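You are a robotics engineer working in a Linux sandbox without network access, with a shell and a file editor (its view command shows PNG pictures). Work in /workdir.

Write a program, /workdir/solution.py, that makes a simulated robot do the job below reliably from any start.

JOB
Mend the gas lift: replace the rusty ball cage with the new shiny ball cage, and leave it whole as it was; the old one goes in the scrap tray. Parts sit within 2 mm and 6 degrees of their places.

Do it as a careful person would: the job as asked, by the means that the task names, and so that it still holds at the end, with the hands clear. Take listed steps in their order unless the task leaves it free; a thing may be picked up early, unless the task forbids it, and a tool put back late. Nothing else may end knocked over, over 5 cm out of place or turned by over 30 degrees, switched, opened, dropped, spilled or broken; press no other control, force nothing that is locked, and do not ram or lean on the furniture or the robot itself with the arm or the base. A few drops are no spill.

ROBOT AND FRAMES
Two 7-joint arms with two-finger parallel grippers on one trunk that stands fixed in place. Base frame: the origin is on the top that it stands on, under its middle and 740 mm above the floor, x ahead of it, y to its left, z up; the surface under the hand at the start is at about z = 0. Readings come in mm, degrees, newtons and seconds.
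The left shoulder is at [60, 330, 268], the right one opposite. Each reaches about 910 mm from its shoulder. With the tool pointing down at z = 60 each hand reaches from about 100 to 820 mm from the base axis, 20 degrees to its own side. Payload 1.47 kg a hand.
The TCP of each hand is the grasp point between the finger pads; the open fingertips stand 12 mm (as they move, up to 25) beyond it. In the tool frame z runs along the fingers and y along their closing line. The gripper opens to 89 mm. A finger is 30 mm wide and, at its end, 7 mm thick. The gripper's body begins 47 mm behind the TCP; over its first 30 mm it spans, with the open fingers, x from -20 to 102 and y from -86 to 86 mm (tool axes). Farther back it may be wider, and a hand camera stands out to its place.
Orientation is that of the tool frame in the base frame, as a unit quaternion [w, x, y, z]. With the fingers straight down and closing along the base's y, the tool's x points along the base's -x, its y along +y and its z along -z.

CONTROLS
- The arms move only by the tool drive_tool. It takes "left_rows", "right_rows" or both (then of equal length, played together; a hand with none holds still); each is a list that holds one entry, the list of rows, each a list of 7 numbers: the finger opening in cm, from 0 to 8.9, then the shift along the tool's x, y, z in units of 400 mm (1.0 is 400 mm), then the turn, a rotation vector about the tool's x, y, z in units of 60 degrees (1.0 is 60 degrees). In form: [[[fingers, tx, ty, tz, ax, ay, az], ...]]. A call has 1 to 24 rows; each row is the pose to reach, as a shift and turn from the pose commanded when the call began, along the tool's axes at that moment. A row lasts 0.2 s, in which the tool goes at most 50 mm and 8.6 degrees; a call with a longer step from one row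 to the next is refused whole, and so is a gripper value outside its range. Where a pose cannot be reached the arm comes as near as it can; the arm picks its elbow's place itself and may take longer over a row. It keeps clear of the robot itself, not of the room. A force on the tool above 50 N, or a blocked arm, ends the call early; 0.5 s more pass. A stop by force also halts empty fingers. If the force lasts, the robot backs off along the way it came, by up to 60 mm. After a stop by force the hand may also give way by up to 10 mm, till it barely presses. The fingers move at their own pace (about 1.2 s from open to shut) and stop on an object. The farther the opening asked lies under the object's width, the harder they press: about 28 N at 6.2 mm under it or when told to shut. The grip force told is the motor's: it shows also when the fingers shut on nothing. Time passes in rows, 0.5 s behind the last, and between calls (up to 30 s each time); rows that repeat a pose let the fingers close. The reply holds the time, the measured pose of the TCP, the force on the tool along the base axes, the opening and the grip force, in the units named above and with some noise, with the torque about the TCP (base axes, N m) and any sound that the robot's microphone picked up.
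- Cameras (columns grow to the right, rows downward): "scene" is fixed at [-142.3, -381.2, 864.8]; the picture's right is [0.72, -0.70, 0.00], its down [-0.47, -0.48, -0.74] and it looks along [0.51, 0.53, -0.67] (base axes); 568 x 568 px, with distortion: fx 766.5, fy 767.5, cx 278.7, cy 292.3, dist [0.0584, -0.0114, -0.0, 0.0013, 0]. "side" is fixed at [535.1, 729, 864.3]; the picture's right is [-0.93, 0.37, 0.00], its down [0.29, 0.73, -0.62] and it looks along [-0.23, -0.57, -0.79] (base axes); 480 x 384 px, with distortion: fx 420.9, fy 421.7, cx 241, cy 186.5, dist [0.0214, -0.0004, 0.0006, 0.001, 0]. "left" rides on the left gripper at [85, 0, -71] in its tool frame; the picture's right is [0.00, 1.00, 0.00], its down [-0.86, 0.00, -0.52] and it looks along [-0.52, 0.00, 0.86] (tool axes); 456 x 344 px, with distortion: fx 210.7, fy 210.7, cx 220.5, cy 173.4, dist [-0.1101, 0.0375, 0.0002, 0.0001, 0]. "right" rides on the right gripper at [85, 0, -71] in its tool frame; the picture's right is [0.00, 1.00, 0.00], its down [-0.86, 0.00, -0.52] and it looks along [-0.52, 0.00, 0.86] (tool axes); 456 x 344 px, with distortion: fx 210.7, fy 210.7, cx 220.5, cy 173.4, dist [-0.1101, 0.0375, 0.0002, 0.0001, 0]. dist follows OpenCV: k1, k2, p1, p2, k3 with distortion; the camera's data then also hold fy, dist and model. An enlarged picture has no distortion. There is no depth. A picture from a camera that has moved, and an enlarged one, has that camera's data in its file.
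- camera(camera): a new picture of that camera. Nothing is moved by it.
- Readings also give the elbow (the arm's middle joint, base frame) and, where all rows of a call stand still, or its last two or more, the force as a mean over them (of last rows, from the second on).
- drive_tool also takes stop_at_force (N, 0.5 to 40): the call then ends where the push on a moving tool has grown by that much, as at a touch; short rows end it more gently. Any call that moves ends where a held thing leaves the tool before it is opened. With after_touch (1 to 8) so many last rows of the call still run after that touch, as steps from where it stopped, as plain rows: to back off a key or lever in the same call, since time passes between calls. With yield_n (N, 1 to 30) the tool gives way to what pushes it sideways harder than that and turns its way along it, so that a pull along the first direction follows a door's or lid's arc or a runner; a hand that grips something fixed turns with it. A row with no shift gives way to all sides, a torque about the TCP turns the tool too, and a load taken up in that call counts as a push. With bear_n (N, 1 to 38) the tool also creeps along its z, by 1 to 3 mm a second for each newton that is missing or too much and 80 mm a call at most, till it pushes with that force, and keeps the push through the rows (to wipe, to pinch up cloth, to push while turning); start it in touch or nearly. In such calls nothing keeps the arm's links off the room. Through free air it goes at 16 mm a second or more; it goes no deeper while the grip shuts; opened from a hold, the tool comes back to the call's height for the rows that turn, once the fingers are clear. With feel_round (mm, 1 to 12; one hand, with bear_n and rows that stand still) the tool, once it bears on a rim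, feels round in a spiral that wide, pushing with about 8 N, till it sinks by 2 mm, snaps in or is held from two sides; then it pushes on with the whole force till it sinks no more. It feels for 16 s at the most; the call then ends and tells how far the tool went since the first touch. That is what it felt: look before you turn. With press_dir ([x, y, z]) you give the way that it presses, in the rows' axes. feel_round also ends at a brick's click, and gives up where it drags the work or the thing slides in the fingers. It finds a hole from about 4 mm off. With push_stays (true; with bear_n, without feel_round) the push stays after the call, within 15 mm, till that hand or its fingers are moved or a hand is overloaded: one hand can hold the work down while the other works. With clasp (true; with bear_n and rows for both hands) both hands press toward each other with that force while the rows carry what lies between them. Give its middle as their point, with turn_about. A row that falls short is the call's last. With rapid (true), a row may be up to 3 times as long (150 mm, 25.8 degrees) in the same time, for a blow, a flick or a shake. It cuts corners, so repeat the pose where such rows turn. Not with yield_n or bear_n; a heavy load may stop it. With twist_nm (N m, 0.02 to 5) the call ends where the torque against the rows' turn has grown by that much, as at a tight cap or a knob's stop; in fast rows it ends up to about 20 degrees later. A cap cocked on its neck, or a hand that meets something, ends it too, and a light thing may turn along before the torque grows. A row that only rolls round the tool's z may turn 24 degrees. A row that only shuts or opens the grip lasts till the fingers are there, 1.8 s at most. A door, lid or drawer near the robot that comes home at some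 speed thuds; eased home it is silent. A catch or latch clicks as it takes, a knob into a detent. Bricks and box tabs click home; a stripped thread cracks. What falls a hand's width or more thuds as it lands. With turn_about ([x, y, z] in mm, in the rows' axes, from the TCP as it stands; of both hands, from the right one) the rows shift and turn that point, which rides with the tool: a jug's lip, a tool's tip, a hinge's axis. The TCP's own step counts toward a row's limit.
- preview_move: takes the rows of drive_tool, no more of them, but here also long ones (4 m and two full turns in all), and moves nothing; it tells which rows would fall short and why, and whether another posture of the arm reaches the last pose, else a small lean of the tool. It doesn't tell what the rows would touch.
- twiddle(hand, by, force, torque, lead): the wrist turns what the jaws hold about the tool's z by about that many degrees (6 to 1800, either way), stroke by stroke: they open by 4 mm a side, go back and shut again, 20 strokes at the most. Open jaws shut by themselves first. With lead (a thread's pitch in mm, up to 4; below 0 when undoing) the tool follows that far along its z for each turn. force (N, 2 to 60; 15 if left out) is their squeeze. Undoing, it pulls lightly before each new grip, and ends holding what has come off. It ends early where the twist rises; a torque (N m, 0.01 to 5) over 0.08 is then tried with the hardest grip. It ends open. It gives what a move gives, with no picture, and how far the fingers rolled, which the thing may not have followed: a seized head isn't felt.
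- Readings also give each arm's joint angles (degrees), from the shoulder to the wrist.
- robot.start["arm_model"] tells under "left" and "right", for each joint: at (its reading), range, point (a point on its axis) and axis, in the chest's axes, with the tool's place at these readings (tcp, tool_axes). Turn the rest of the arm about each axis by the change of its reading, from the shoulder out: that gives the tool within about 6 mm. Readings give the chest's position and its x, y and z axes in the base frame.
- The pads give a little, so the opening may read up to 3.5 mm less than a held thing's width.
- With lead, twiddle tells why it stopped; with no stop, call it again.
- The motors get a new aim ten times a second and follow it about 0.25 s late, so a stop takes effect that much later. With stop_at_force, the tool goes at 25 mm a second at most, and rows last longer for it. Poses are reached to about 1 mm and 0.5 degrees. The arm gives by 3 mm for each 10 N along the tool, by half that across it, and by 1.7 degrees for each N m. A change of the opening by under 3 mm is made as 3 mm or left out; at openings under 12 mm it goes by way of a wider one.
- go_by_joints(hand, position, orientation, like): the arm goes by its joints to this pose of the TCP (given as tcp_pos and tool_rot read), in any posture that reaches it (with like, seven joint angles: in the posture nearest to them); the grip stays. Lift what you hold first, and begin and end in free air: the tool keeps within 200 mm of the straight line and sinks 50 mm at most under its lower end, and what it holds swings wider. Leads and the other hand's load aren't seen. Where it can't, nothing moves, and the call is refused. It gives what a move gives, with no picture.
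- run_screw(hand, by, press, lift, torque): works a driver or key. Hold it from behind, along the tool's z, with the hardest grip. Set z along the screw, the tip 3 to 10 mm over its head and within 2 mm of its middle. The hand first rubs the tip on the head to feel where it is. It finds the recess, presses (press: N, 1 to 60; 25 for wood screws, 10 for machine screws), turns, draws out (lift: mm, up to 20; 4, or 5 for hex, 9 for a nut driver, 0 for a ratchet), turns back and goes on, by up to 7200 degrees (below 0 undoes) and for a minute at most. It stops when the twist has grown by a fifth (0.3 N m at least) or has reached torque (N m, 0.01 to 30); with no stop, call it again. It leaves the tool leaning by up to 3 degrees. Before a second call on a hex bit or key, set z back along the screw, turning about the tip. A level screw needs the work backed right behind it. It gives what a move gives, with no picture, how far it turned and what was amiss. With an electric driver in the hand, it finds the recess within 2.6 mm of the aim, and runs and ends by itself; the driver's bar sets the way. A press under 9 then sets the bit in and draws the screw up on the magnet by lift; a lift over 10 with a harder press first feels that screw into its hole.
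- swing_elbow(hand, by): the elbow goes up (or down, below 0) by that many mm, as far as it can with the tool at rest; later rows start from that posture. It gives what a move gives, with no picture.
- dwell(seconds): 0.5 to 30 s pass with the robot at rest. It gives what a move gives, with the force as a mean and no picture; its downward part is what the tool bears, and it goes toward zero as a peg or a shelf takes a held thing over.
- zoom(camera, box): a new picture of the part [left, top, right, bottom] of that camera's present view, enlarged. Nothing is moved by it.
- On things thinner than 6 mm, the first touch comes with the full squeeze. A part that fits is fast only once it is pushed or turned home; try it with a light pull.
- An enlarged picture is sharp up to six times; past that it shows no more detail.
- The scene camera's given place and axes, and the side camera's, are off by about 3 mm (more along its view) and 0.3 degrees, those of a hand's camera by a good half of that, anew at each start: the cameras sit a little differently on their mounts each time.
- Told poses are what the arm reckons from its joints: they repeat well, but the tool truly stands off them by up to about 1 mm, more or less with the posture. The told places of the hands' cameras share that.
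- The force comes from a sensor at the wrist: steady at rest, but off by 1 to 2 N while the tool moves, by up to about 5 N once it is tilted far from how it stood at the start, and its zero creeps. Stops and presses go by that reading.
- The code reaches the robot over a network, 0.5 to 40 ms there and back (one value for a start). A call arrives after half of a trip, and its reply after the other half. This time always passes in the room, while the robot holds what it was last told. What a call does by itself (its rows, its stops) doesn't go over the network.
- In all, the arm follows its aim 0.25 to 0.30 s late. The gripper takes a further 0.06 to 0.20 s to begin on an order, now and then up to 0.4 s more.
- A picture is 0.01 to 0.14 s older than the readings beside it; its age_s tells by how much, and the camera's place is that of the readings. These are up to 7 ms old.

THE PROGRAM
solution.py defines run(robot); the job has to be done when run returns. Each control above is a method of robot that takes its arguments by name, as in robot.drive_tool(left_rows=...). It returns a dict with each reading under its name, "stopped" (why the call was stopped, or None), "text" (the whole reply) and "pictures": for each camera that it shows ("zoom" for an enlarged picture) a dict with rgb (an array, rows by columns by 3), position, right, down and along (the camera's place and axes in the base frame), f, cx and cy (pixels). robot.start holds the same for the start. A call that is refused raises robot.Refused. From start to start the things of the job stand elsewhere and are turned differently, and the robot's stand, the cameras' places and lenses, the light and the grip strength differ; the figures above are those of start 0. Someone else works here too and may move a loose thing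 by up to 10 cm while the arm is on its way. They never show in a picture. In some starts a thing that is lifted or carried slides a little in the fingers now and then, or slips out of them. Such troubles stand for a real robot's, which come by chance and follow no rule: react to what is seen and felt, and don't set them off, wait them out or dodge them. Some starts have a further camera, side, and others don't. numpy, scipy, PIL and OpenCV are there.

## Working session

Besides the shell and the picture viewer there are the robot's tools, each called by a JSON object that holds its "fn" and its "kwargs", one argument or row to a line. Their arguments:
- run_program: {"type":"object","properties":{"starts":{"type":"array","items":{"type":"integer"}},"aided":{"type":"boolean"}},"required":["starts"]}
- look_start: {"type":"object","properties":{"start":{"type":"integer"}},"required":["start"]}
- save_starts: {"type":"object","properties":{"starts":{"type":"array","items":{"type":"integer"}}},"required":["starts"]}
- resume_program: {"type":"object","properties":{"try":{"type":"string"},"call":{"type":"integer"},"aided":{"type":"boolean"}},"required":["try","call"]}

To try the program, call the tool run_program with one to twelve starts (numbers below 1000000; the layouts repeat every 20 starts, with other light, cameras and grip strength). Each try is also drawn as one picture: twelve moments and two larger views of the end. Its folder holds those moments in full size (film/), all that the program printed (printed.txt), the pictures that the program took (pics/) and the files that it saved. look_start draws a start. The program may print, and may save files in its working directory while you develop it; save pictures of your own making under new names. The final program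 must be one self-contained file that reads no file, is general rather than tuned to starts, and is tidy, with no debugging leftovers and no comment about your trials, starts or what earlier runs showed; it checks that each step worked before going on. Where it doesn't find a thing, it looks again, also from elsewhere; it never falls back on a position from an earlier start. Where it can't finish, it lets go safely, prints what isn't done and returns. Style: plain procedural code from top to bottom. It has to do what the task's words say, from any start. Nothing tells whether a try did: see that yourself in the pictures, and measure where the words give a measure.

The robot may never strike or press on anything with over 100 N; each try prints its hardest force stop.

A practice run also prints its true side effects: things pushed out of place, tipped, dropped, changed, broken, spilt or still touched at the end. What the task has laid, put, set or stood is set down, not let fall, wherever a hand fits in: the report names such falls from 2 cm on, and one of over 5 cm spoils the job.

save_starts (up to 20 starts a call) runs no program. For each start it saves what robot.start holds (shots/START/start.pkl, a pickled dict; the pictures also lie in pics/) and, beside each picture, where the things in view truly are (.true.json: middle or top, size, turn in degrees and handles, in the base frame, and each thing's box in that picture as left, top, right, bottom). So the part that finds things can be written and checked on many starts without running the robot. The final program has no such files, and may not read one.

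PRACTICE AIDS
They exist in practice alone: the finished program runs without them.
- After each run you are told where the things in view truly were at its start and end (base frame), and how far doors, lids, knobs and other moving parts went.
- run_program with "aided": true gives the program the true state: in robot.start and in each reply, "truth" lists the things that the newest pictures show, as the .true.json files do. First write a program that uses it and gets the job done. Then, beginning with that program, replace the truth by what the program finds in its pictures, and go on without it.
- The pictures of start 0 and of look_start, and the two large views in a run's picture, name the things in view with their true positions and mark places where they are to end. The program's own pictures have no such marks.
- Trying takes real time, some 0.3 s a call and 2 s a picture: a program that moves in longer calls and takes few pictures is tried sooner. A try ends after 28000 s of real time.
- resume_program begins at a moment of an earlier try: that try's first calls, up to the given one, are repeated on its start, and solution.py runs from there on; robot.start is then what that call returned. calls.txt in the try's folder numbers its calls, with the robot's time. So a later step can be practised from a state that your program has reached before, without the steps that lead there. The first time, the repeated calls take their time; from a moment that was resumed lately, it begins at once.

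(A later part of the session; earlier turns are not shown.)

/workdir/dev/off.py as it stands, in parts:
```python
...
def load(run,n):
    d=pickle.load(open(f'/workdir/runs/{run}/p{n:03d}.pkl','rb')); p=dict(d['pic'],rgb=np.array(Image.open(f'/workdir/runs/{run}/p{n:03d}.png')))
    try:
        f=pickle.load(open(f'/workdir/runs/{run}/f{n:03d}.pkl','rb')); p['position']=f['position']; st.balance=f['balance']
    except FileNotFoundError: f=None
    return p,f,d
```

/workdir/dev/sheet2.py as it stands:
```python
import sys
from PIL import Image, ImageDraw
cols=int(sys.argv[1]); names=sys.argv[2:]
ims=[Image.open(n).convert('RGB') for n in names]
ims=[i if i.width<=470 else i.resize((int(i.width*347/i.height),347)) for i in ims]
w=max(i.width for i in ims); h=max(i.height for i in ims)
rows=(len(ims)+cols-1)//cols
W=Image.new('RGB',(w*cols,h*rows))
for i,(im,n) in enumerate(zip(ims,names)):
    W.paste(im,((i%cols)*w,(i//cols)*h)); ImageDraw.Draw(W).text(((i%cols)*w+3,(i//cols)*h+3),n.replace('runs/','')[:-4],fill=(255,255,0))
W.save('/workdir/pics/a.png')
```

```bash
cd /workdir; awk '/#186 /,/#215 /' runs/043_start187/log.txt | cut -c1-260 | head -70; echo; grep -n -B6 -A4 "held up" runs/043_start196/log.txt | cut -c1-260 | head -50
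```

```text
76-#69 [79.5] attempt>bring>take>move_z>drive r p=[321.4, 150.4, 331.5] ypr=[-7.5 -0.1  0. ] F=[0.1, 0.2, -3.1] g=49.7/23.6 J=[  36   16   30   82   -8   84 -106]
77-#70   pic p015 attempt>bring>take>check_hold
78-   FIT p015 tube guess=[321.76 149.98 338.26] got=[322.03 150.01 337.96] axis=[0. 0. 1.] sharp=0.83 col=0.84
79-   hang tube [-0.43 -0.36 -6.75] -> [-0.69 -0.3  -6.46] axis [-0.  0. -1.]
80-#73 [81.0] attempt>bring>park>set_down>fly>drive r p=[321.4, 150.2, 335.2] ypr=[-7.5 -0.1  0. ] F=[0.0, 0.3, -3.2] g=49.7/23.8 J=[  36   16   30   82   -8   85 -106]
81-#74 [82.5] attempt>bring>park>set_down>fly>drive r p=[420.2, 204.5, 334.4] ypr=[-7.6 -0.5 -0.1] F=[0.7, -0.2, -2.9] g=49.7/24.1 J=[  52   53   23   21  -20  108 -112]
82:AGAIN the hand was held up on its way
83-#77 [83.7] attempt>park>set_down>fly>drive r p=[419.7, 203.7, 335.7] ypr=[-7.6 -0.4 -0.1] F=[0.1, 0.4, -2.9] g=49.7/23.9 J=[  52   53   23   20  -20  108 -112]
84-#78 [86.4] attempt>park>set_down>fly>drive r p=[168.2, 129.8, 337.2] ypr=[-7.6  0.2 -0.2] F=[0.3, 0.2, -3.0] g=49.7/23.6 J=[ 47  -1  29 100   1  81 -96]
85-#79 [88.6] attempt>park>set_down>fly>drive r p=[168.1, 129.5, 149.1] ypr=[-7.6  0.2 -0.2] F=[0.1, 0.2, -2.9] g=49.7/23.7 J=[ 48   7  30 123  -4  51 -93]
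86-#80   pic p016 attempt>park>set_down>check_hold
--
106-#98 [108.8] attempt>bring>take>move_z>drive r p=[167.9, 129.6, 141.4] ypr=[-7.6 -0.1  0.1] F=[0.1, 0.4, -3.1] g=49.7/23.7 J=[ 47   8  31 124  -5  49 -92]
107-#99   pic p019 attempt>bring>take>check_hold
108-   FIT p019 tube guess=[167.75 129.31 148.29] got=[167.56 129.05 148.52] axis=[ 0. -0.  1.] sharp=0.86 col=0.84
109-   hang tube [ 0.1  -0.3  -6.89] -> [ 0.25 -0.58 -7.12] axis [-0.  0. -1.]
110-#102 [111.5] attempt>bring>park>set_down>fly>drive r p=[168.2, 128.5, 334.5] ypr=[-7.6 -0.1  0.1] F=[0.0, 0.3, -3.2] g=49.7/23.3 J=[ 45  -2  31 101   1  80 -96]
111-#103 [114.1] attempt>bring>park>set_down>fly>drive r p=[415.1, 208.6, 333.9] ypr=[-7.6  0.   0.2] F=[-0.7, 0.7, -3.9] g=49.7/23.5 J=[  53   53   21   20  -17  108 -112]
112:AGAIN the hand was held up on its way
113-#106 [115.3] attempt>park>set_down>fly>drive r p=[414.9, 208.6, 335.0] ypr=[-7.5  0.   0.3] F=[0.3, 0.1, -3.1] g=49.7/24.2 J=[  52   52   20   22  -17  107 -112]
114-#107 [118.0] attempt>park>set_down>fly>drive r p=[170.4, 129.3, 335.5] ypr=[-7.5  0.1  0.2] F=[0.1, 0.5, -2.9] g=49.7/24.5 J=[ 40  -2  36 101   1  80 -97]
115-#108 [120.2] attempt>park>set_down>fly>drive r p=[169.8, 129.5, 148.4] ypr=[-7.5  0.1  0.2] F=[0.1, 0.1, -3.2] g=49.7/23.4 J=[ 41   7  36 124  -6  50 -92]
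116-#109   pic p020 attempt>park>set_down>check_hold
```

```bash
cd /workdir; ls runs/043_start187 | head -30; ls runs/043_start187/film; cat runs/043_start187/calls.txt | sed -n 185,200p | cut -c1-250; grep -l "held up" runs/0[34]*/log.txt runs/041*/printed.txt
```

```text
calls.txt
f003.pkl
f003.png
f008.pkl
f008.png
f009.pkl
f009.png
f010.pkl
f010.png
f011.pkl
f011.png
f012.pkl
f012.png
f013.pkl
f013.png
f014.pkl
f014.png
f015.pkl
f015.png
f016.pkl
f016.png
f017.pkl
f017.png
f018.pkl
f018.png
f019.pkl
f019.png
f020.pkl
f020.png
f021.pkl
00_0s.png
01_22s.png
02_39s.png
03_57s.png
04_75s.png
05_92s.png
06_115s.png
07_137s.png
08_164s.png
09_195s.png
10_228s.png
11_255s.png
185 200.3 s zoom
186 200.7 s preview_move
187 202.2 s drive_tool
188 204.4 s drive_tool
189 205.6 s drive_tool
190 210.3 s drive_tool
191 211.5 s drive_tool
192 212.6 s drive_tool
193 214.0 s drive_tool
194 214.0 s preview_move
195 215.6 s drive_tool
196 216.8 s drive_tool
197 217.9 s drive_tool
198 218.0 s preview_move
199 219.1 s drive_tool
200 220.3 s drive_tool
runs/034_start99/log.txt
runs/036_start124/log.txt
runs/037_start134/log.txt
runs/043_start187/log.txt
runs/043_start196/log.txt
```

```bash
cd /workdir; grep -n -A40 "DRAG rusty cage .363" runs/043_start187/log.txt | cut -c1-230 | head -60; for r in 034_start99 036_start124 037_start134; do echo == $r; grep -B2 "held up" runs/$r/log.txt | cut -c1-230 | head -12; done
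```

```text
218:   DRAG rusty cage [363.51 -75.27   4.99] [0. 0. 1.] from [354.31 -77.27  33.53] to [335.9 -91.8  36.4]
219-#191 [211.5] attempt>bring>take>grip>drag_clear>move_z>drive r p=[327.3, -91.7, 62.1] ypr=[-22.6  25.1  -0.2] F=[0.3, -0.4, 0.4] g=0.0/22.8 J=[  19    8   13  139   24   52 -144]
220-AGAIN the rusty cage lay in a tight place
221-#192 [212.6] attempt>let_go>set_fingers>drive r p=[327.3, -91.7, 62.0] ypr=[-22.6  25.1  -0.2] F=[0.4, -0.4, 0.5] g=9.9/0.1 J=[  19    8   13  139   24   52 -144]
222-#193 [214.0] attempt>let_go>move_z>drive r p=[328.5, -91.1, 102.0] ypr=[-22.6  25.   -0.2] F=[0.3, -0.2, 0.2] g=9.9/0.0 J=[  18    2   13  137   23   59 -142]
223-#195 [215.6] attempt>bring>locate>inspect>hover>fly>drive r p=[336.9, -89.4, 60.0] ypr=[-6.9  1.5 -0.7] F=[0.1, -0.2, 0.3] g=34.0/0.2 J=[  23    0   18  149    1   33 -133]
224-AGAIN the hand was held up on its way
225-#196 [216.8] attempt>let_go>set_fingers>drive r p=[336.9, -89.4, 59.9] ypr=[-6.9  1.5 -0.7] F=[0.2, -0.2, 0.4] g=44.0/0.0 J=[  23    0   18  149    1   33 -133]
226-#197 [217.9] attempt>let_go>move_z>drive r p=[336.8, -89.9, 100.6] ypr=[-6.9  1.3 -0.7] F=[0.4, -0.5, 0.4] g=44.0/0.1 J=[  24   -7   17  147    4   41 -135]
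227-#199 [219.1] attempt>bring>locate>inspect>hover>fly>drive r p=[336.1, -89.7, 60.5] ypr=[-6.9  1.3 -0.5] F=[0.4, -0.4, 0.2] g=34.0/0.1 J=[  23    0   18  149    1   33 -133]
228-AGAIN the hand was held up on its way
229-#200 [220.3] attempt>let_go>set_fingers>drive r p=[336.1, -89.6, 60.5] ypr=[-6.9  1.4 -0.4] F=[0.4, -0.3, 0.1] g=44.0/0.0 J=[  23    0   18  149    1   32 -133]
230-#201 [221.4] attempt>let_go>move_z>drive r p=[337.2, -89.7, 100.2] ypr=[-6.9  1.4 -0.4] F=[0.5, -0.3, 0.4] g=44.0/0.0 J=[  23   -7   17  147    4   40 -136]
231-#203 [222.6] attempt>bring>locate>inspect>hover>fly>drive r p=[336.1, -89.5, 60.0] ypr=[-6.9  1.3 -0.5] F=[0.3, -0.6, 0.3] g=34.0/0.1 J=[  23    0   18  149    1   32 -133]
232-AGAIN the hand was held up on its way
233-#204 [223.8] attempt>let_go>set_fingers>drive r p=[336.0, -89.5, 60.0] ypr=[-6.9  1.4 -0.4] F=[0.4, -0.6, 0.3] g=44.0/0.1 J=[  23    0   18  149    1   32 -133]
234-#205 [224.9] attempt>let_go>move_z>drive r p=[336.8, -89.4, 100.4] ypr=[-6.9  1.4 -0.4] F=[0.5, -0.3, 0.2] g=44.0/0.1 J=[  23   -7   17  147    4   40 -136]
235-#207 [226.1] attempt>bring>locate>inspect>hover>fly>drive r p=[336.1, -89.2, 60.2] ypr=[-6.9  1.3 -0.5] F=[0.4, -0.1, 0.3] g=34.0/0.1 J=[  23    0   18  149    1   32 -133]
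236-AGAIN the hand was held up on its way
237-#208 [227.3] attempt>let_go>set_fingers>drive r p=[336.1, -89.3, 60.2] ypr=[-6.9  1.3 -0.5] F=[0.3, -0.1, 0.3] g=44.0/0.1 J=[  23    0   18  149    1   32 -133]
238-#209 [228.4] attempt>let_go>move_z>drive r p=[337.6, -89.5, 100.1] ypr=[-6.9  1.4 -0.4] F=[0.6, -0.3, 0.0] g=44.0/0.1 J=[  23   -7   17  147    4   40 -136]
239-#211 [229.6] attempt>bring>locate>inspect>hover>fly>drive r p=[336.3, -89.8, 59.8] ypr=[-6.9  1.3 -0.5] F=[0.4, 0.0, 0.4] g=34.0/0.1 J=[  23    0   18  149    1   32 -134]
240-AGAIN the hand was held up on its way
241-#212 [230.8] attempt>let_go>set_fingers>drive r p=[336.3, -89.7, 59.9] ypr=[-6.9  1.3 -0.5] F=[0.3, -0.2, 0.4] g=44.0/0.1 J=[  23    0   18  149    1   32 -134]
242-#213 [231.9] attempt>let_go>move_z>drive r p=[337.6, -89.7, 100.1] ypr=[-6.9  1.4 -0.4] F=[0.3, -0.2, 0.0] g=44.0/0.0 J=[  23   -7   18  147    4   40 -136]
243-#215 [233.2] attempt>bring>locate>inspect>hover>fly>drive r p=[335.9, -89.7, 60.4] ypr=[-6.9  1.3 -0.5] F=[0.6, -0.2, 0.4] g=34.0/0.0 J=[  23    0   18  149    1   33 -134]
244-AGAIN the hand was held up on its way
245-#216 [234.3] attempt>let_go>set_fingers>drive r p=[335.9, -89.7, 60.3] ypr=[-6.9  1.3 -0.5] F=[0.7, -0.2, 0.5] g=44.0/0.2 J=[  23    0   18  149    1   33 -134]
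246-#217 [235.4] attempt>let_go>move_z>drive r p=[337.5, -89.3, 100.2] ypr=[-6.9  1.3 -0.5] F=[0.3, -0.3, 0.2] g=44.0/0.0 J=[  23   -7   18  147    4   41 -136]
247-#219 [236.7] attempt>bring>locate>inspect>hover>fly>drive r p=[335.8, -89.8, 60.4] ypr=[-6.9  1.3 -0.5] F=[0.5, -0.2, 0.4] g=34.0/0.0 J=[  23    0   18  149    1   33 -134]
248-AGAIN the hand was held up on its way
249-#220 [237.8] attempt>let_go>set_fingers>drive r p=[335.8, -89.8, 60.3] ypr=[-6.9  1.3 -0.5] F=[0.5, -0.2, 0.5] g=44.0/0.1 J=[  23    0   18  149    1   33 -134]
250-#221 [238.9] attempt>let_go>move_z>drive r p=[337.3, -89.3, 100.4] ypr=[-6.9  1.3 -0.5] F=[0.5, -0.1, 0.1] g=44.0/0.0 J=[  23   -7   18  147    4   41 -136]
251-#223 [240.2] attempt>bring>locate>inspect>hover>fly>drive r p=[335.9, -89.5, 60.3] ypr=[-6.9  1.3 -0.5] F=[0.6, -0.2, 0.3] g=34.0/0.0 J=[  23    0   18  149    1   33 -133]
252-AGAIN the hand was held up on its way
253-#224 [241.3] attempt>let_go>set_fingers>drive r p=[335.9, -89.5, 60.3] ypr=[-6.9  1.3 -0.5] F=[0.7, -0.2, 0.4] g=44.0/0.1 J=[  23    0   18  149    1   33 -133]
254-#225 [242.5] attempt>let_go>move_z>drive r p=[336.8, -89.7, 99.8] ypr=[-6.9  1.3 -0.5] F=[0.6, 0.0, 0.0] g=44.0/0.0 J=[  23   -7   18  147    4   40 -136]
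255-#227 [243.7] attempt>bring>locate>inspect>hover>fly>drive r p=[335.9, -89.4, 60.5] ypr=[-6.9  1.3 -0.5] F=[0.5, -0.3, 0.0] g=34.0/0.1 J=[  23    0   18  149    1   33 -134]
256-AGAIN the hand was held up on its way
257-#228 [244.8] attempt>let_go>set_fingers>drive r p=[335.8, -89.4, 60.5] ypr=[-6.9  1.3 -0.5] F=[0.5, -0.4, 0.1] g=44.0/0.1 J=[  23    0   18  149    1   33 -134]
258-#229 [246.0] attempt>let_go>move_z>drive r p=[337.2, -89.6, 100.7] ypr=[-6.9  1.3 -0.5] F=[0.4, -0.1, 0.2] g=44.0/0.0 J=[  23   -7   18  147    4   41 -136]
== 034_start99
#202 [219.5] attempt>mount>bring>take>take>grip>drag_clear>fly>drive>drive r p=[202.5, 158.3, 192.1] ypr=[-7.5  0.1 -0. ] F=[-0.7, -0.2, -0.1] g=0.0/23.0 J=[ 36  12  41 112  -9  60 -92]
#203 [220.5] attempt>mount>bring>take>take>grip>drag_clear>fly>drive>drive r p=[202.6, 158.4, 192.1] ypr=[-14.7   0.1  -0. ] F=[-0.3, -0.2, 0.0] g=0.0/22.1 J=[ 36  12  40 112  -9  60 -85]
AGAIN the hand was held up on its way
== 036_start124
#294 [332.2] attempt>mount>bring>take>take>grip>fly>drive>drive r p=[269.2, -97.3, 193.8] ypr=[-100.9   50.2    0.2] F=[-0.3, 0.5, 0.5] g=65.6/0.1 J=[  18  -56   13  177   75   48 -100]
#295 [332.9] attempt>mount>bring>take>take>grip>fly>drive>drive r p=[269.2, -96.9, 193.9] ypr=[-101.    50.1    0.1] F=[-0.3, 0.2, 0.4] g=65.6/0.0 J=[ 18 -56  13 177  75  48 -99]
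AGAIN the hand was held up on its way
== 037_start134
#72 [76.4] attempt>fly>drive r p=[376.6, 48.8, 337.3] ypr=[-7.1  0.2  0.1] F=[-0.1, -0.1, -3.1] g=49.6/25.3 J=[  28    3   22   96   -1   82 -122]
#73 [79.7] attempt>fly>drive r p=[324.4, 130.5, 337.1] ypr=[-102.1  -23.1   -6.2] F=[0.0, 1.0, -3.4] g=49.6/26.1 J=[ 57  49  14  24 -10 131 -13] >> heard: thud
AGAIN the hand was held up on its way
```

```bash
cd /workdir; ls runs/043_start187 | grep -v -E "^[pf][0-9]" ; python dev/sheet2.py 2 runs/043_start187/map.png runs/043_start187/film/09_195s.png runs/043_start187/film/10_228s.png runs/043_start183/map.png; cat dev/hooks.py | head -70
```

```text
calls.txt
film
film.png
log.txt
map.png
pics
printed.txt
solution.py

# ---------------------------------------------------------------- dev hooks
import pickle as _pk, traceback as _tb, time as _time
from PIL import Image as _Im
np.set_printoptions(precision=2, suppress=True, linewidth=220)
_LOG = open('log.txt', 'w')
_N = [0]
def log(*a):
    print(*a, file=_LOG, flush=True)
def _stack():
    return '>'.join(f.name for f in _tb.extract_stack() if f.filename.endswith('solution.py') and not f.name.startswith('_') and f.name not in ('run', 'call', 'move', 'look', '<module>', '<lambda>', '<listcomp>'))
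class _Proxy:
    def __init__(s, r): s._r = r; s.start = r.start; s.Refused = r.Refused; s.last = r.start; s.n = 0
    def __getattr__(s, name):
        fn = getattr(s._r, name)
        def call(**kw):
            try: r = fn(**kw)
            except s._r.Refused as e:
                log('REFUSED', name, str(e)[:300]); raise
            s.n += 1
            if 'right_tcp_pos' in r: s.last = r
            if name in ('camera', 'zoom'):
                _N[0] += 1
                p = r['pictures']['zoom' if name == 'zoom' else kw['camera']]
                nm = f'p{_N[0]:03d}'
                _Im.fromarray(p['rgb']).save(nm + '.png')
                _pk.dump({'pic': {k: v for k, v in p.items() if k != 'rgb'}, 'truth': r.get('truth'), 'bias': getattr(st, 'bias', None), 'last': {k: v for k, v in s.last.items() if k not in ('pictures', 'arm_model')}}, open(nm + '.pkl', 'wb'))
                log(f'#{s.n}   pic {nm} {_stack()}')
            elif name == 'preview_move':
                if 'every row is in reach' not in r['text']: log(f'#{s.n}   preview', r['text'][:200].replace('\n', ' '))
            else:
                h = kw.get('hand') or ('left' if 'left_rows' in kw else 'right')
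                w, x, y, z = r[h + '_tool_rot']
                e = Rotation.from_matrix(Rotation.from_quat([x, y, z, w]).as_matrix() @ np.diag([-1., 1, -1])).as_euler('ZYX', degrees=True)
                extra = ' | '.join(l[:160] for l in r['text'].split('\n') if l.strip() and not l.startswith(('left', 'right', 'chest', 'clock', 'head', 'stopped in')))
                log(f"#{s.n} [{r['clock']:.1f}] {_stack()} {h[0]} p={r[h+'_tcp_pos']} ypr={e.round(1)} F={r[h+'_contact_force']} g={r[h+'_finger_gap']}/{r[h+'_gripper_force']} J={np.round(r[h+'_joint angles']).astype(int)}" + (f" STOP {r['stopped'][:90]}" if r['stopped'] else '') + (' >> ' + extra if extra else ''))
            return r
        return call
_run = run
def run(robot):
    try: _run(_Proxy(robot))
    except Exception:
        log(_tb.format_exc()); print(_tb.format_exc()[-600:])
_M = [0]
def note(pic, part, guess, place, axis, sharp, coloured):
    log(f'   FIT p{_N[0]:03d} {part.name} guess={guess} got={place} axis={axis} sharp={sharp:.2f} col={coloured:.2f}')
    im = np.ascontiguousarray(pic['rgb']).copy()
    pts = project(pic, place + outline(part, pic['position'] - place, axis)[0])
    for u, v in pts[::2]: cv2.circle(im, (int(round(u)), int(round(v))), 1, (0, 255, 255), -1)
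    cv2.putText(im, f'{part.name} {sharp:.2f} {coloured:.2f}', (4, im.shape[0] - 6), 0, .5, (255, 255, 0), 1)
    _M[0] += 1
    _Im.fromarray(im).save(f'f{_N[0]:03d}.png')
    _pk.dump(dict(part=part.name, guess=guess, place=place, axis=axis, position=pic['position'], balance=st.balance), open(f'f{_N[0]:03d}.pkl', 'wb'))
def dump(name, a):
    _Im.fromarray(np.clip(np.sqrt(a / 270) * 255, 0, 255).astype(np.uint8)).save(name + '.png')
```

View /workdir/pics/a.png

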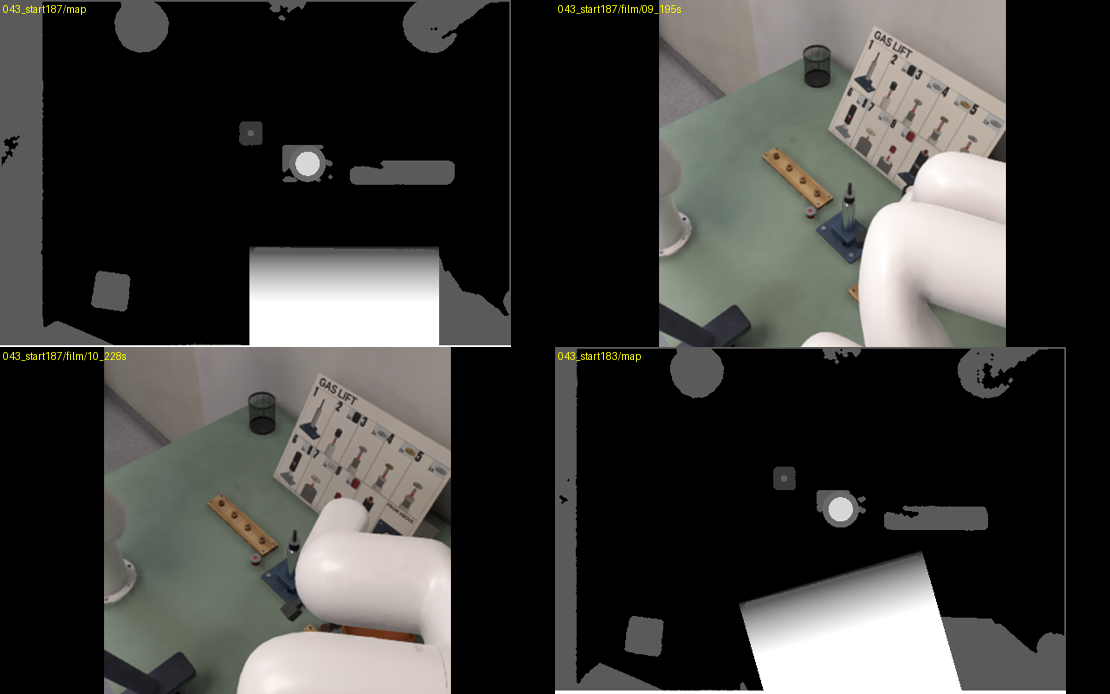

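```bash
cd /workdir; python - <<'E'
import pickle,glob,json
f=sorted(glob.glob('runs/043_start183/p0*.pkl'))
seen={}
for g in f[:12]:
    d=pickle.load(open(g,'rb'))
    for t in d['truth'] or []:
        seen.setdefault(t.get('name'),t)
for k,t in seen.items(): print({a:b for a,b in t.items() if a not in('box','boxes')})
E
grep -n -A30 "INJECT" runs/043_start183/log.txt | grep -v preview | cut -c1-200 | head -40
```

```text
{'name': 'shiny ball cage', 'centre': [305.0, -130.0, 25.0], 'size': [24.0, 24.0, 6.0], 'yaw': -90.0, 'tilt': 0, 'foot_top_z': [22.0, 28.0]}
{'name': 'lift tube', 'centre': [375.0, 0.0, 107.0], 'size': [50.0, 50.0, 125.0], 'yaw': -90.0, 'tilt': 0, 'foot_top_z': [45.0, 170.0]}
{'name': 'end washer', 'centre': [375.0, 0.0, 171.0], 'size': [34.0, 34.0, 3.0], 'yaw': -90.0, 'tilt': 0, 'foot_top_z': [170.0, 173.0]}
{'name': 'retaining cap', 'centre': [375.0, 0.0, 183.0], 'size': [20.0, 20.0, 18.0], 'yaw': -90.0, 'tilt': 0, 'foot_top_z': [174.0, 192.0]}
{'name': 'scrap tray', 'top': [345.0, -252.0, 4.0], 'size': [98.0, 128.0], 'yaw': -85.0}
{'name': 'leaflet', 'centre': [627.0, 5.0, 133.0], 'size': [420.0, 193.0, 265.0], 'yaw': -75.0, 'tilt': 0, 'foot_top_z': [0.0, 265.0]}
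{'name': 'sticky notes', 'centre': [665.0, -450.0, 5.0], 'size': [76.0, 76.0, 10.0], 'yaw': -98.0, 'tilt': 0, 'foot_top_z': [0.0, 10.0]}
151:INJECT drop rusty cage [  7.18 -53.55 230.  ]
152-#130 [134.3] attempt>set_fingers>drive r p=[379.8, -54.1, 229.9] ypr=[-7.6  0.   0.1] F=[0.0, 0.1, -0.1] g=33.3/0.1 J=[  20  -10   20  126    4   63 -135] >> heard: thud
153-#131 [135.4] attempt>let_go>set_fingers>drive r p=[379.8, -54.1, 229.9] ypr=[-7.6  0.   0.1] F=[-0.1, -0.1, -0.1] g=43.2/0.1 J=[  20  -10   20  126    4   63 -135]
154-#132 [136.7] attempt>let_go>move_z>drive r p=[379.9, -54.7, 269.6] ypr=[-7.6  0.   0.1] F=[-0.1, -0.2, -0.3] g=43.2/0.0 J=[  20  -11   19  121    4   69 -135]
155-#134 [138.0] attempt>bring>locate>inspect>hover>fly>drive r p=[379.5, -55.5, 223.8] ypr=[-7.6  0.   0.1] F=[0.2, 0.0, 0.0] g=33.3/0.0 J=[  20   -9   20  127    4   62 -135]
156-#135   pic p027 attempt>bring>locate>inspect>hover
157-   FIT p027 rusty cage guess=[380.69 -54.09   4.9 ] got=[377.46 -54.93   4.75] axis=[0. 0. 1.] sharp=0.13 col=0.00
158-   FIT p027 rusty cage guess=[381.75 -54.09   8.11] got=[375.58 -56.62   7.83] axis=[ 0.05 -0.78  0.63] sharp=0.18 col=0.00
159-#137 [139.6] attempt>bring>locate>inspect>hover>fly>drive r p=[379.6, -54.6, 225.1] ypr=[-7.6  0.   0.1] F=[0.0, 0.1, -0.4] g=33.3/0.0 J=[  20   -9   20  127    4   62 -135]
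160-#138   pic p028 attempt>bring>locate>inspect>hover
161-   FIT p028 rusty cage guess=[380.69 -54.09   4.9 ] got=[367.05 -54.99  10.34] axis=[0. 0. 1.] sharp=0.18 col=0.23
162-   FIT p028 rusty cage guess=[381.75 -54.09   8.11] got=[360.01 -47.41  20.55] axis=[-0.72  0.37  0.59] sharp=0.29 col=0.41
163-#140 [146.2] attempt>bring>locate>inspect>hover>fly>drive r p=[380.3, -55.4, 225.1] ypr=[-142.6    0.     0. ] F=[-0.2, -0.1, -0.1] g=33.3/0.1 J=[ 10 -10  29 127   6  62  -1]
164-#141   pic p029 attempt>bring>locate>inspect>hover
165-   FIT p029 rusty cage guess=[380.69 -54.09   4.9 ] got=[366.6  -40.42   5.76] axis=[0. 0. 1.] sharp=0.18 col=0.27
166-   FIT p029 rusty cage guess=[381.75 -54.09   8.11] got=[360.34 -47.92   2.5 ] axis=[-0.65  0.34  0.68] sharp=0.47 col=0.52
167-#143 [153.0] attempt>bring>locate>search>surveys>survey>fly>drive r p=[299.2, -101.4, 369.4] ypr=[ 0.1 25.1  0.2] F=[0.2, 0.0, 0.0] g=88.8/0.1 J=[  27  -11    5  105   15  107 -146]
168-#144   pic p030 attempt>bring>locate>search>surveys>survey
169-#145   pic p031 attempt>bring>locate>search>sightings
170-   FIT p031 rusty cage guess=[354.   -48.     3.84] got=[352.9  -47.13   8.23] axis=[0. 0. 1.] sharp=0.97 col=1.00
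171-#147 [157.2] attempt>bring>locate>search>inspect>hover>fly>drive r p=[352.6, -48.0, 216.7] ypr=[-97.5   0.1  -0.1] F=[-0.1, 0.0, -0.2] g=33.9/0.0 J=[ 18 -12  25 131   6  61 -44]
172-#148 [158.5] attempt>bring>locate>search>inspect>hover>fly>drive r p=[352.0, -48.0, 153.1] ypr=[-97.5   0.1  -0.1] F=[-0.3, -0.1, 0.0] g=33.9/0.1 J=[ 18  -7  26 137   4  49 -42]
173-#149   pic p032 attempt>bring>locate>search>inspect>hover
174-   FIT p032 rusty cage guess=[352.9  -47.13   8.23] got=[352.8  -48.02   8.98] axis=[0. 0. 1.] sharp=0.60 col=0.63
175-   FIT p032 rusty cage guess=[353.97 -47.13  11.44] got=[351.58 -54.32  -7.3 ] axis=[0.2  0.36 0.91] sharp=0.71 col=0.66
176-#151 [162.2] attempt>bring>locate>search>inspect>hover>fly>drive r p=[352.0, -48.3, 225.0] ypr=[-97.5   0.2  -0. ] F=[-0.1, 0.1, -0.3] g=33.9/0.1 J=[ 18 -13  24 130   6  62 -44]
177-#152 [164.9] attempt>bring>locate>search>inspect>hover>fly>drive r p=[351.3, -55.0, 224.7] ypr=[-22.5   0.1   0.1] F=[0.1, -0.1, -0.2] g=33.9/0.1 J=[  27  -13   16  131    4   62 -118]
178-#153 [165.9] attempt>bring>locate>search>inspect>hover>fly>drive r p=[350.6, -55.0, 210.7] ypr=[-22.6   0.1   0.1] F=[0.0, 0.1, -0.3] g=33.9/0.1 J=[  27  -13   16  133    4   59 -117]
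179-#154   pic p033 attempt>bring>locate>search>inspect>hover
180-   FIT p033 rusty cage guess=[351.1  -55.2  -11.68] got=[351.6  -50.52 -14.84] axis=[0. 0. 1.] sharp=0.33 col=0.46
181-   FIT p033 rusty cage guess=[352.16 -55.2   -8.47] got=[354.64 -47.98   4.3 ] axis=[-0.22  0.14  0.96] sharp=0.99 col=1.00
```

```bash
cd /workdir; python dev/sheet2.py 3 runs/043_start183/p030.png runs/043_start183/f031.png runs/043_start183/f032.png runs/043_start183/f033.png runs/043_start183/p029.png runs/043_start183/film/11_*.png
```

```text
(no output)
```

View /workdir/pics/a.png

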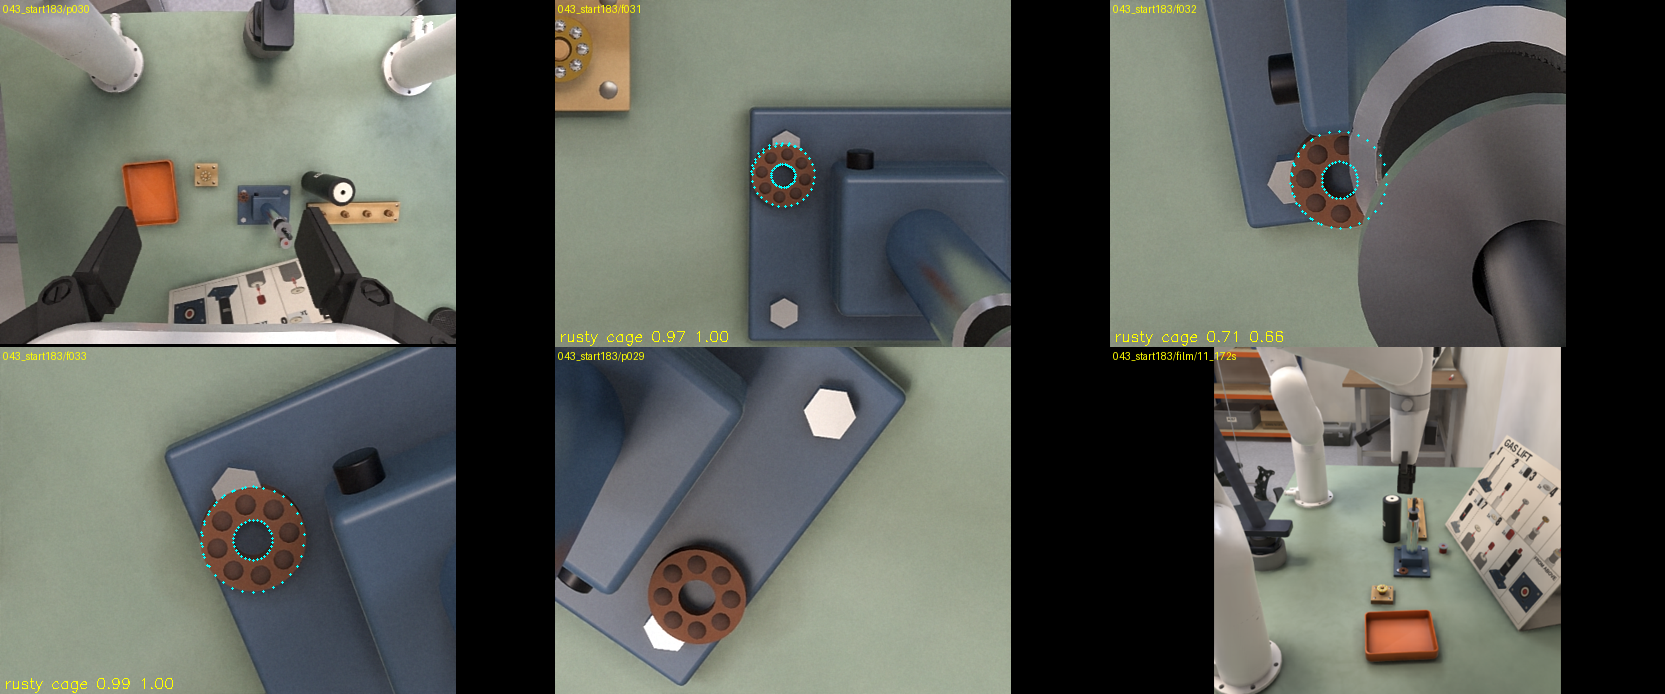

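```bash
cd /workdir; cat dev/tr.py; python - <<'E'
import pickle,glob
last={}
for g in sorted(glob.glob('runs/043_start187/p0*.pkl')):
    d=pickle.load(open(g,'rb'))
    for t in d['truth'] or []:
        if t['name'] in('scrap tray','shiny ball cage','rusty ball cage'):
            v=(t.get('centre') or t.get('top'),t.get('yaw'))
            if last.get(t['name'])!=v: print(g[-8:],t['name'],v); last[t['name']]=v
E
grep -A32 INJECT runs/043_start187/log.txt | grep -v -E "preview|FIT" | cut -c1-200 | tail -12;  sed -n '/#161 /,/#190 /p' runs/043_start187/log.txt | grep -v -E "preview|FIT" | cut -c1-200
```

```text
import pickle,sys,glob,re,numpy as np
run=sys.argv[1]; keys=sys.argv[2].split(',')
log=open(f'/workdir/runs/{run}/log.txt').read()
prev={}
for f in sorted(glob.glob(f'/workdir/runs/{run}/p[0-9]*.pkl')):
    d=pickle.load(open(f,'rb')); n=f[-8:-4]
    m=re.search(r'(#\d+) +pic '+n+' (.*)',log)
    for t in d['truth'] or []:
        if any(k in t['name'] for k in keys) and 'centre' in t:
            s=(t['centre'],t['yaw'],t.get('tilt'))
            if prev.get(t['name'])!=s: print(n,m.group(1),t['name'],*s,m.group(2).replace('mend>','').replace('bring>',''))
            prev[t['name']]=s
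p001.pkl shiny ball cage ([305.0, -80.0, 25.0], -90.0)
p001.pkl scrap tray ([426.0, -129.0, 4.0], -122.0)
p001.pkl scrap tray ([426.0, -129.0, 13.0], -122.0)
p002.pkl scrap tray ([426.0, -129.0, 4.0], -122.0)
p004.pkl scrap tray ([426.0, -129.0, 13.0], -122.0)
p005.pkl scrap tray ([426.0, -129.0, 4.0], -122.0)
p005.pkl scrap tray ([426.0, -129.0, 13.0], -122.0)
p006.pkl scrap tray ([426.0, -129.0, 4.0], -122.0)
p006.pkl scrap tray ([426.0, -129.0, 13.0], -122.0)
p007.pkl scrap tray ([426.0, -129.0, 4.0], -122.0)
p008.pkl scrap tray ([426.0, -129.0, 13.0], -122.0)
p009.pkl scrap tray ([426.0, -129.0, 4.0], -122.0)
p009.pkl scrap tray ([426.0, -129.0, 13.0], -122.0)
p010.pkl scrap tray ([426.0, -129.0, 4.0], -122.0)
p010.pkl scrap tray ([426.0, -129.0, 13.0], -122.0)
p011.pkl scrap tray ([426.0, -129.0, 4.0], -122.0)
p011.pkl scrap tray ([426.0, -129.0, 13.0], -122.0)
p012.pkl scrap tray ([426.0, -129.0, 4.0], -122.0)
p012.pkl scrap tray ([426.0, -129.0, 13.0], -122.0)
p013.pkl scrap tray ([426.0, -129.0, 4.0], -122.0)
p013.pkl scrap tray ([426.0, -129.0, 13.0], -122.0)
p014.pkl scrap tray ([426.0, -129.0, 4.0], -122.0)
p014.pkl scrap tray ([426.0, -129.0, 13.0], -122.0)
p015.pkl scrap tray ([426.0, -129.0, 4.0], -122.0)
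p015.pkl scrap tray ([426.0, -129.0, 13.0], -122.0)
p016.pkl scrap tray ([426.0, -129.0, 4.0], -122.0)
p016.pkl scrap tray ([426.0, -129.0, 13.0], -122.0)
p017.pkl scrap tray ([426.0, -129.0, 4.0], -122.0)
p017.pkl scrap tray ([426.0, -129.0, 13.0], -122.0)
p018.pkl rusty ball cage ([375.0, 50.0, 160.0], -90.0)
p018.pkl scrap tray ([426.0, -129.0, 4.0], -122.0)
p018.pkl scrap tray ([426.0, -129.0, 13.0], -122.0)
p019.pkl rusty ball cage ([375.0, 50.0, 161.0], -90.0)
p019.pkl scrap tray ([426.0, -129.0, 4.0], -122.0)
p019.pkl scrap tray ([426.0, -129.0, 13.0], -122.0)
p020.pkl scrap tray ([426.0, -129.0, 4.0], -122.0)
p020.pkl scrap tray ([426.0, -129.0, 13.0], -122.0)
p021.pkl scrap tray ([426.0, -129.0, 4.0], -122.0)
p021.pkl scrap tray ([426.0, -129.0, 13.0], -122.0)
p022.pkl scrap tray ([426.0, -129.0, 4.0], -122.0)
p022.pkl scrap tray ([426.0, -129.0, 13.0], -122.0)
p023.pkl scrap tray ([426.0, -129.0, 4.0], -122.0)
p023.pkl scrap tray ([426.0, -129.0, 13.0], -122.0)
p024.pkl scrap tray ([426.0, -129.0, 4.0], -122.0)
p024.pkl scrap tray ([426.0, -129.0, 13.0], -122.0)
p025.pkl rusty ball cage ([375.0, 49.0, 184.0], -88.0)
p025.pkl scrap tray ([426.0, -129.0, 4.0], -122.0)
p025.pkl scrap tray ([426.0, -129.0, 13.0], -122.0)
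p026.pkl rusty ball cage ([375.0, 49.0, 218.0], -88.0)
p026.pkl scrap tray ([426.0, -129.0, 4.0], -122.0)
p026.pkl scrap tray ([426.0, -129.0, 13.0], -122.0)
p027.pkl rusty ball cage ([379.0, -24.0, 3.0], 77.0)
p027.pkl scrap tray ([426.0, -129.0, 4.0], -122.0)
p027.pkl scrap tray ([426.0, -129.0, 13.0], -122.0)
p028.pkl scrap tray ([426.0, -129.0, 4.0], -122.0)
p028.pkl scrap tray ([426.0, -129.0, 13.0], -122.0)
p029.pkl scrap tray ([426.0, -129.0, 4.0], -122.0)
p029.pkl scrap tray ([426.0, -129.0, 13.0], -122.0)
p030.pkl scrap tray ([426.0, -129.0, 4.0], -122.0)
p030.pkl scrap tray ([426.0, -129.0, 13.0], -122.0)
p031.pkl scrap tray ([426.0, -129.0, 4.0], -122.0)
p031.pkl scrap tray ([426.0, -129.0, 13.0], -122.0)
p032.pkl scrap tray ([426.0, -129.0, 4.0], -122.0)
p032.pkl scrap tray ([426.0, -129.0, 13.0], -122.0)
p033.pkl rusty ball cage ([378.0, -52.0, 3.0], 77.0)
p033.pkl scrap tray ([433.0, -144.0, 4.0], -122.0)
p033.pkl scrap tray ([433.0, -144.0, 13.0], -122.0)
p034.pkl scrap tray ([433.0, -144.0, 4.0], -122.0)
p034.pkl scrap tray ([433.0, -144.0, 13.0], -122.0)
p035.pkl rusty ball cage ([362.0, -75.0, 3.0], 77.0)
p035.pkl scrap tray ([433.0, -144.0, 4.0], -122.0)
p035.pkl scrap tray ([433.0, -144.0, 13.0], -122.0)
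#147 [154.1] attempt>bring>locate>inspect>hover>fly>drive r p=[373.3, -2.1, 225.0] ypr=[-157.6    0.    -0.1] F=[0.0, -0.4, -0.2] g=33.2/0.1 J=[ 19  -3  27 121   2  62  22]
#148   pic p030 attempt>bring>locate>inspect>hover
#150 [156.2] attempt>bring>locate>inspect>hover>fly>drive r p=[385.7, -21.9, 225.5] ypr=[-127.7    0.1   -0.1] F=[0.0, -0.4, 0.3] g=33.2/0.0 J=[ 18  -4  24 122   2  62 -11]
#151 [157.6] attempt>bring>locate>inspect>hover>fly>drive r p=[385.7, -21.3, 153.3] ypr=[-127.7    0.1   -0.1] F=[0.1, -0.6, 0.2] g=33.2/0.1 J=[ 19   2  25 128  -1  50  -8]
#152   pic p031 attempt>bring>locate>inspect>hover
#154 [158.9] attempt>bring>locate>inspect>hover>fly>drive r p=[382.2, -23.6, 152.9] ypr=[-127.7    0.1   -0.1] F=[0.3, -0.2, -0.1] g=33.2/0.0 J=[ 19   1  25 129   0  50  -8]
#155   pic p032 attempt>bring>locate>inspect>hover
#157 [160.5] attempt>bring>take>grip>drag_clear>fly>drive r p=[381.9, -23.0, 192.9] ypr=[-127.7    0.1   -0.1] F=[0.2, -0.4, 0.1] g=0.0/21.9 J=[ 19  -3  25 126   2  57 -10]
#158 [163.9] attempt>bring>take>grip>drag_clear>fly>drive r p=[384.0, -37.9, 192.4] ypr=[-37.6  45.3  -0.1] F=[0.4, -0.6, 0.3] g=0.0/22.6 J=[  13   12   10  115   37   82 -134]
#159 [165.6] attempt>bring>take>grip>drag_clear>fly>drive r p=[383.6, -38.1, 67.2] ypr=[-37.6  45.1   0. ] F=[0.2, -0.6, 0.6] g=0.0/21.3 J=[  14   25   11  119   38   66 -143]
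#160 [167.8] attempt>bring>take>grip>drag_clear>lower>move_z>drive r p=[383.6, -38.2, 36.6] ypr=[-37.6  45.1   0. ] F=[0.3, -0.5, 0.5] g=0.0/22.1 J=[  16   29   10  118   39   63 -145]
#161 [169.2] attempt>bring>take>grip>drag_clear>lower>move_z>drive r p=[383.7, -38.1, 33.9] ypr=[-37.6  45.1   0. ] F=[0.2, -0.7, 0.8] g=0.0/21.8 J=[  15   29   10  118   39   63 -145] STOP stopped in
#161 [169.2] attempt>bring>take>grip>drag_clear>lower>move_z>drive r p=[383.7, -38.1, 33.9] ypr=[-37.6  45.1   0. ] F=[0.2, -0.7, 0.8] g=0.0/21.8 J=[  15   29   10  118   39   63 -145] STOP stopped in
#162 [174.2] attempt>bring>take>grip>drag_clear>drive r p=[383.2, -67.3, 33.8] ypr=[-37.2  45.1   0.3] F=[-0.3, 0.9, 3.5] g=0.0/22.0 J=[  13   28    8  121   38   64 -148]
   DRAG rusty cage [378.82 -26.85   4.75] [0. 0. 1.] from [384.06 -37.93  32.68] to [383.2 -67.3  33.8]
#163 [175.3] attempt>bring>take>grip>drag_clear>move_z>drive r p=[383.4, -68.1, 62.8] ypr=[-37.6  45.1   0. ] F=[0.2, -0.5, 0.2] g=0.0/21.6 J=[  12   24    9  121   37   67 -146]
AGAIN the rusty cage lay in a tight place
#164 [176.5] attempt>let_go>set_fingers>drive r p=[383.4, -68.0, 62.7] ypr=[-37.6  45.1   0. ] F=[0.3, -0.5, 0.3] g=9.9/0.0 J=[  12   24    9  121   37   67 -146]
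#165 [177.6] attempt>let_go>move_z>drive r p=[383.4, -68.2, 102.6] ypr=[-37.6  45.    0.1] F=[0.2, -0.3, 0.3] g=9.9/0.1 J=[  12   19    9  121   36   72 -143]
#167 [179.8] attempt>bring>locate>inspect>hover>fly>drive r p=[378.0, -56.2, 64.1] ypr=[-7.7  0.1 -0.4] F=[0.2, -0.7, 0.2] g=34.0/0.1 J=[  29    8   12  139   -3   34 -129]
#168 [180.8] attempt>bring>locate>inspect>hover>fly>drive r p=[378.0, -56.4, 64.0] ypr=[-7.7  0.1 -0.4] F=[0.1, -0.6, 0.2] g=34.0/0.1 J=[  29    8   12  139   -3   34 -129]
#169   pic p033 attempt>bring>locate>inspect>hover
#171 [182.1] attempt>bring>locate>inspect>hover>fly>drive r p=[380.2, -52.4, 63.9] ypr=[-7.7  0.1 -0.4] F=[0.0, -0.4, 0.2] g=34.0/0.0 J=[  29    8   12  138   -3   35 -129]
#172   pic p034 attempt>bring>locate>inspect>hover
#174 [183.9] attempt>bring>take>grip>drag_clear>fly>drive r p=[380.0, -52.1, 145.1] ypr=[-7.7  0.1 -0.4] F=[0.5, -0.2, -0.2] g=0.0/22.9 J=[  28   -2   13  134    0   48 -132]
#175 [185.6] attempt>bring>take>grip>drag_clear>fly>drive r p=[377.3, -50.7, 145.9] ypr=[-37.8  24.9  -0.2] F=[0.5, -0.5, 0.4] g=0.0/22.8 J=[  22    4    8  127   26   61 -127]
#176 [187.0] attempt>bring>take>grip>drag_clear>fly>drive r p=[377.2, -50.7, 67.2] ypr=[-37.7  25.   -0.2] F=[0.1, -0.5, 0.3] g=0.0/22.5 J=[  23   13    9  130   28   50 -132]
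#177 [189.1] attempt>bring>take>grip>drag_clear>lower>move_z>drive r p=[377.1, -51.0, 36.0] ypr=[-37.7  25.   -0.2] F=[0.6, -0.2, 0.6] g=0.0/23.2 J=[  23   18   10  130   29   45 -134]
#178 [190.3] attempt>bring>take>grip>drag_clear>lower>move_z>drive r p=[377.2, -51.2, 34.4] ypr=[-37.7  25.   -0.2] F=[0.3, 0.0, 0.7] g=0.0/22.5 J=[  22   18   10  130   29   45 -134] STOP stopped in 
#179 [195.2] attempt>bring>take>grip>drag_clear>drive r p=[361.2, -74.4, 34.4] ypr=[-37.6  24.8   0.1] F=[0.8, 1.0, 4.4] g=0.0/22.5 J=[  21   14   10  136   30   44 -137]
   DRAG rusty cage [379.95 -52.07   4.8 ] [0. 0. 1.] from [377.37 -50.1   33.35] to [361.2 -74.4  34.4]
#180 [196.4] attempt>bring>take>grip>drag_clear>move_z>drive r p=[360.2, -75.3, 62.1] ypr=[-37.7  24.9  -0.1] F=[0.2, -0.5, 0.3] g=0.0/22.8 J=[  21   10    9  136   29   48 -134]
AGAIN the rusty cage lay in a tight place
#181 [197.3] attempt>let_go>set_fingers>drive r p=[360.2, -75.3, 62.1] ypr=[-37.7  24.9  -0.1] F=[0.2, -0.5, 0.3] g=9.9/0.0 J=[  21   10    9  136   29   48 -134]
#182 [198.5] attempt>let_go>move_z>drive r p=[360.4, -75.1, 102.4] ypr=[-37.7  24.8  -0. ] F=[0.4, -0.2, 0.3] g=9.9/0.0 J=[  20    4    9  135   27   54 -132]
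#184 [200.3] attempt>bring>locate>inspect>hover>fly>drive r p=[362.5, -76.8, 62.9] ypr=[-7.5  0.3 -0.1] F=[0.1, -0.1, 0.4] g=34.0/0.0 J=[  27    4   13  144   -1   33 -132]
#185   pic p035 attempt>bring>locate>inspect>hover
#187 [202.2] attempt>bring>take>grip>drag_clear>fly>drive r p=[353.4, -78.6, 66.7] ypr=[-22.6  25.1  -0.2] F=[0.5, -0.5, 0.3] g=0.0/23.1 J=[  19   11   12  132   22   54 -142]
#188 [204.4] attempt>bring>take>grip>drag_clear>lower>move_z>drive r p=[353.1, -78.0, 35.3] ypr=[-22.6  25.1  -0.2] F=[0.4, -0.1, 0.6] g=0.0/22.8 J=[  20   16   12  133   22   49 -143]
#189 [205.6] attempt>bring>take>grip>drag_clear>lower>move_z>drive r p=[353.1, -78.1, 34.3] ypr=[-22.6  25.1  -0.2] F=[0.5, -0.4, 0.8] g=0.0/23.0 J=[  20   16   12  133   22   49 -143] STOP stopped in
#190 [210.3] attempt>bring>take>grip>drag_clear>drive r p=[335.9, -91.8, 36.4] ypr=[-22.7  24.    0.7] F=[12.4, -0.7, 2.8] g=0.0/21.7 J=[  19   12   12  139   24   46 -145]
```

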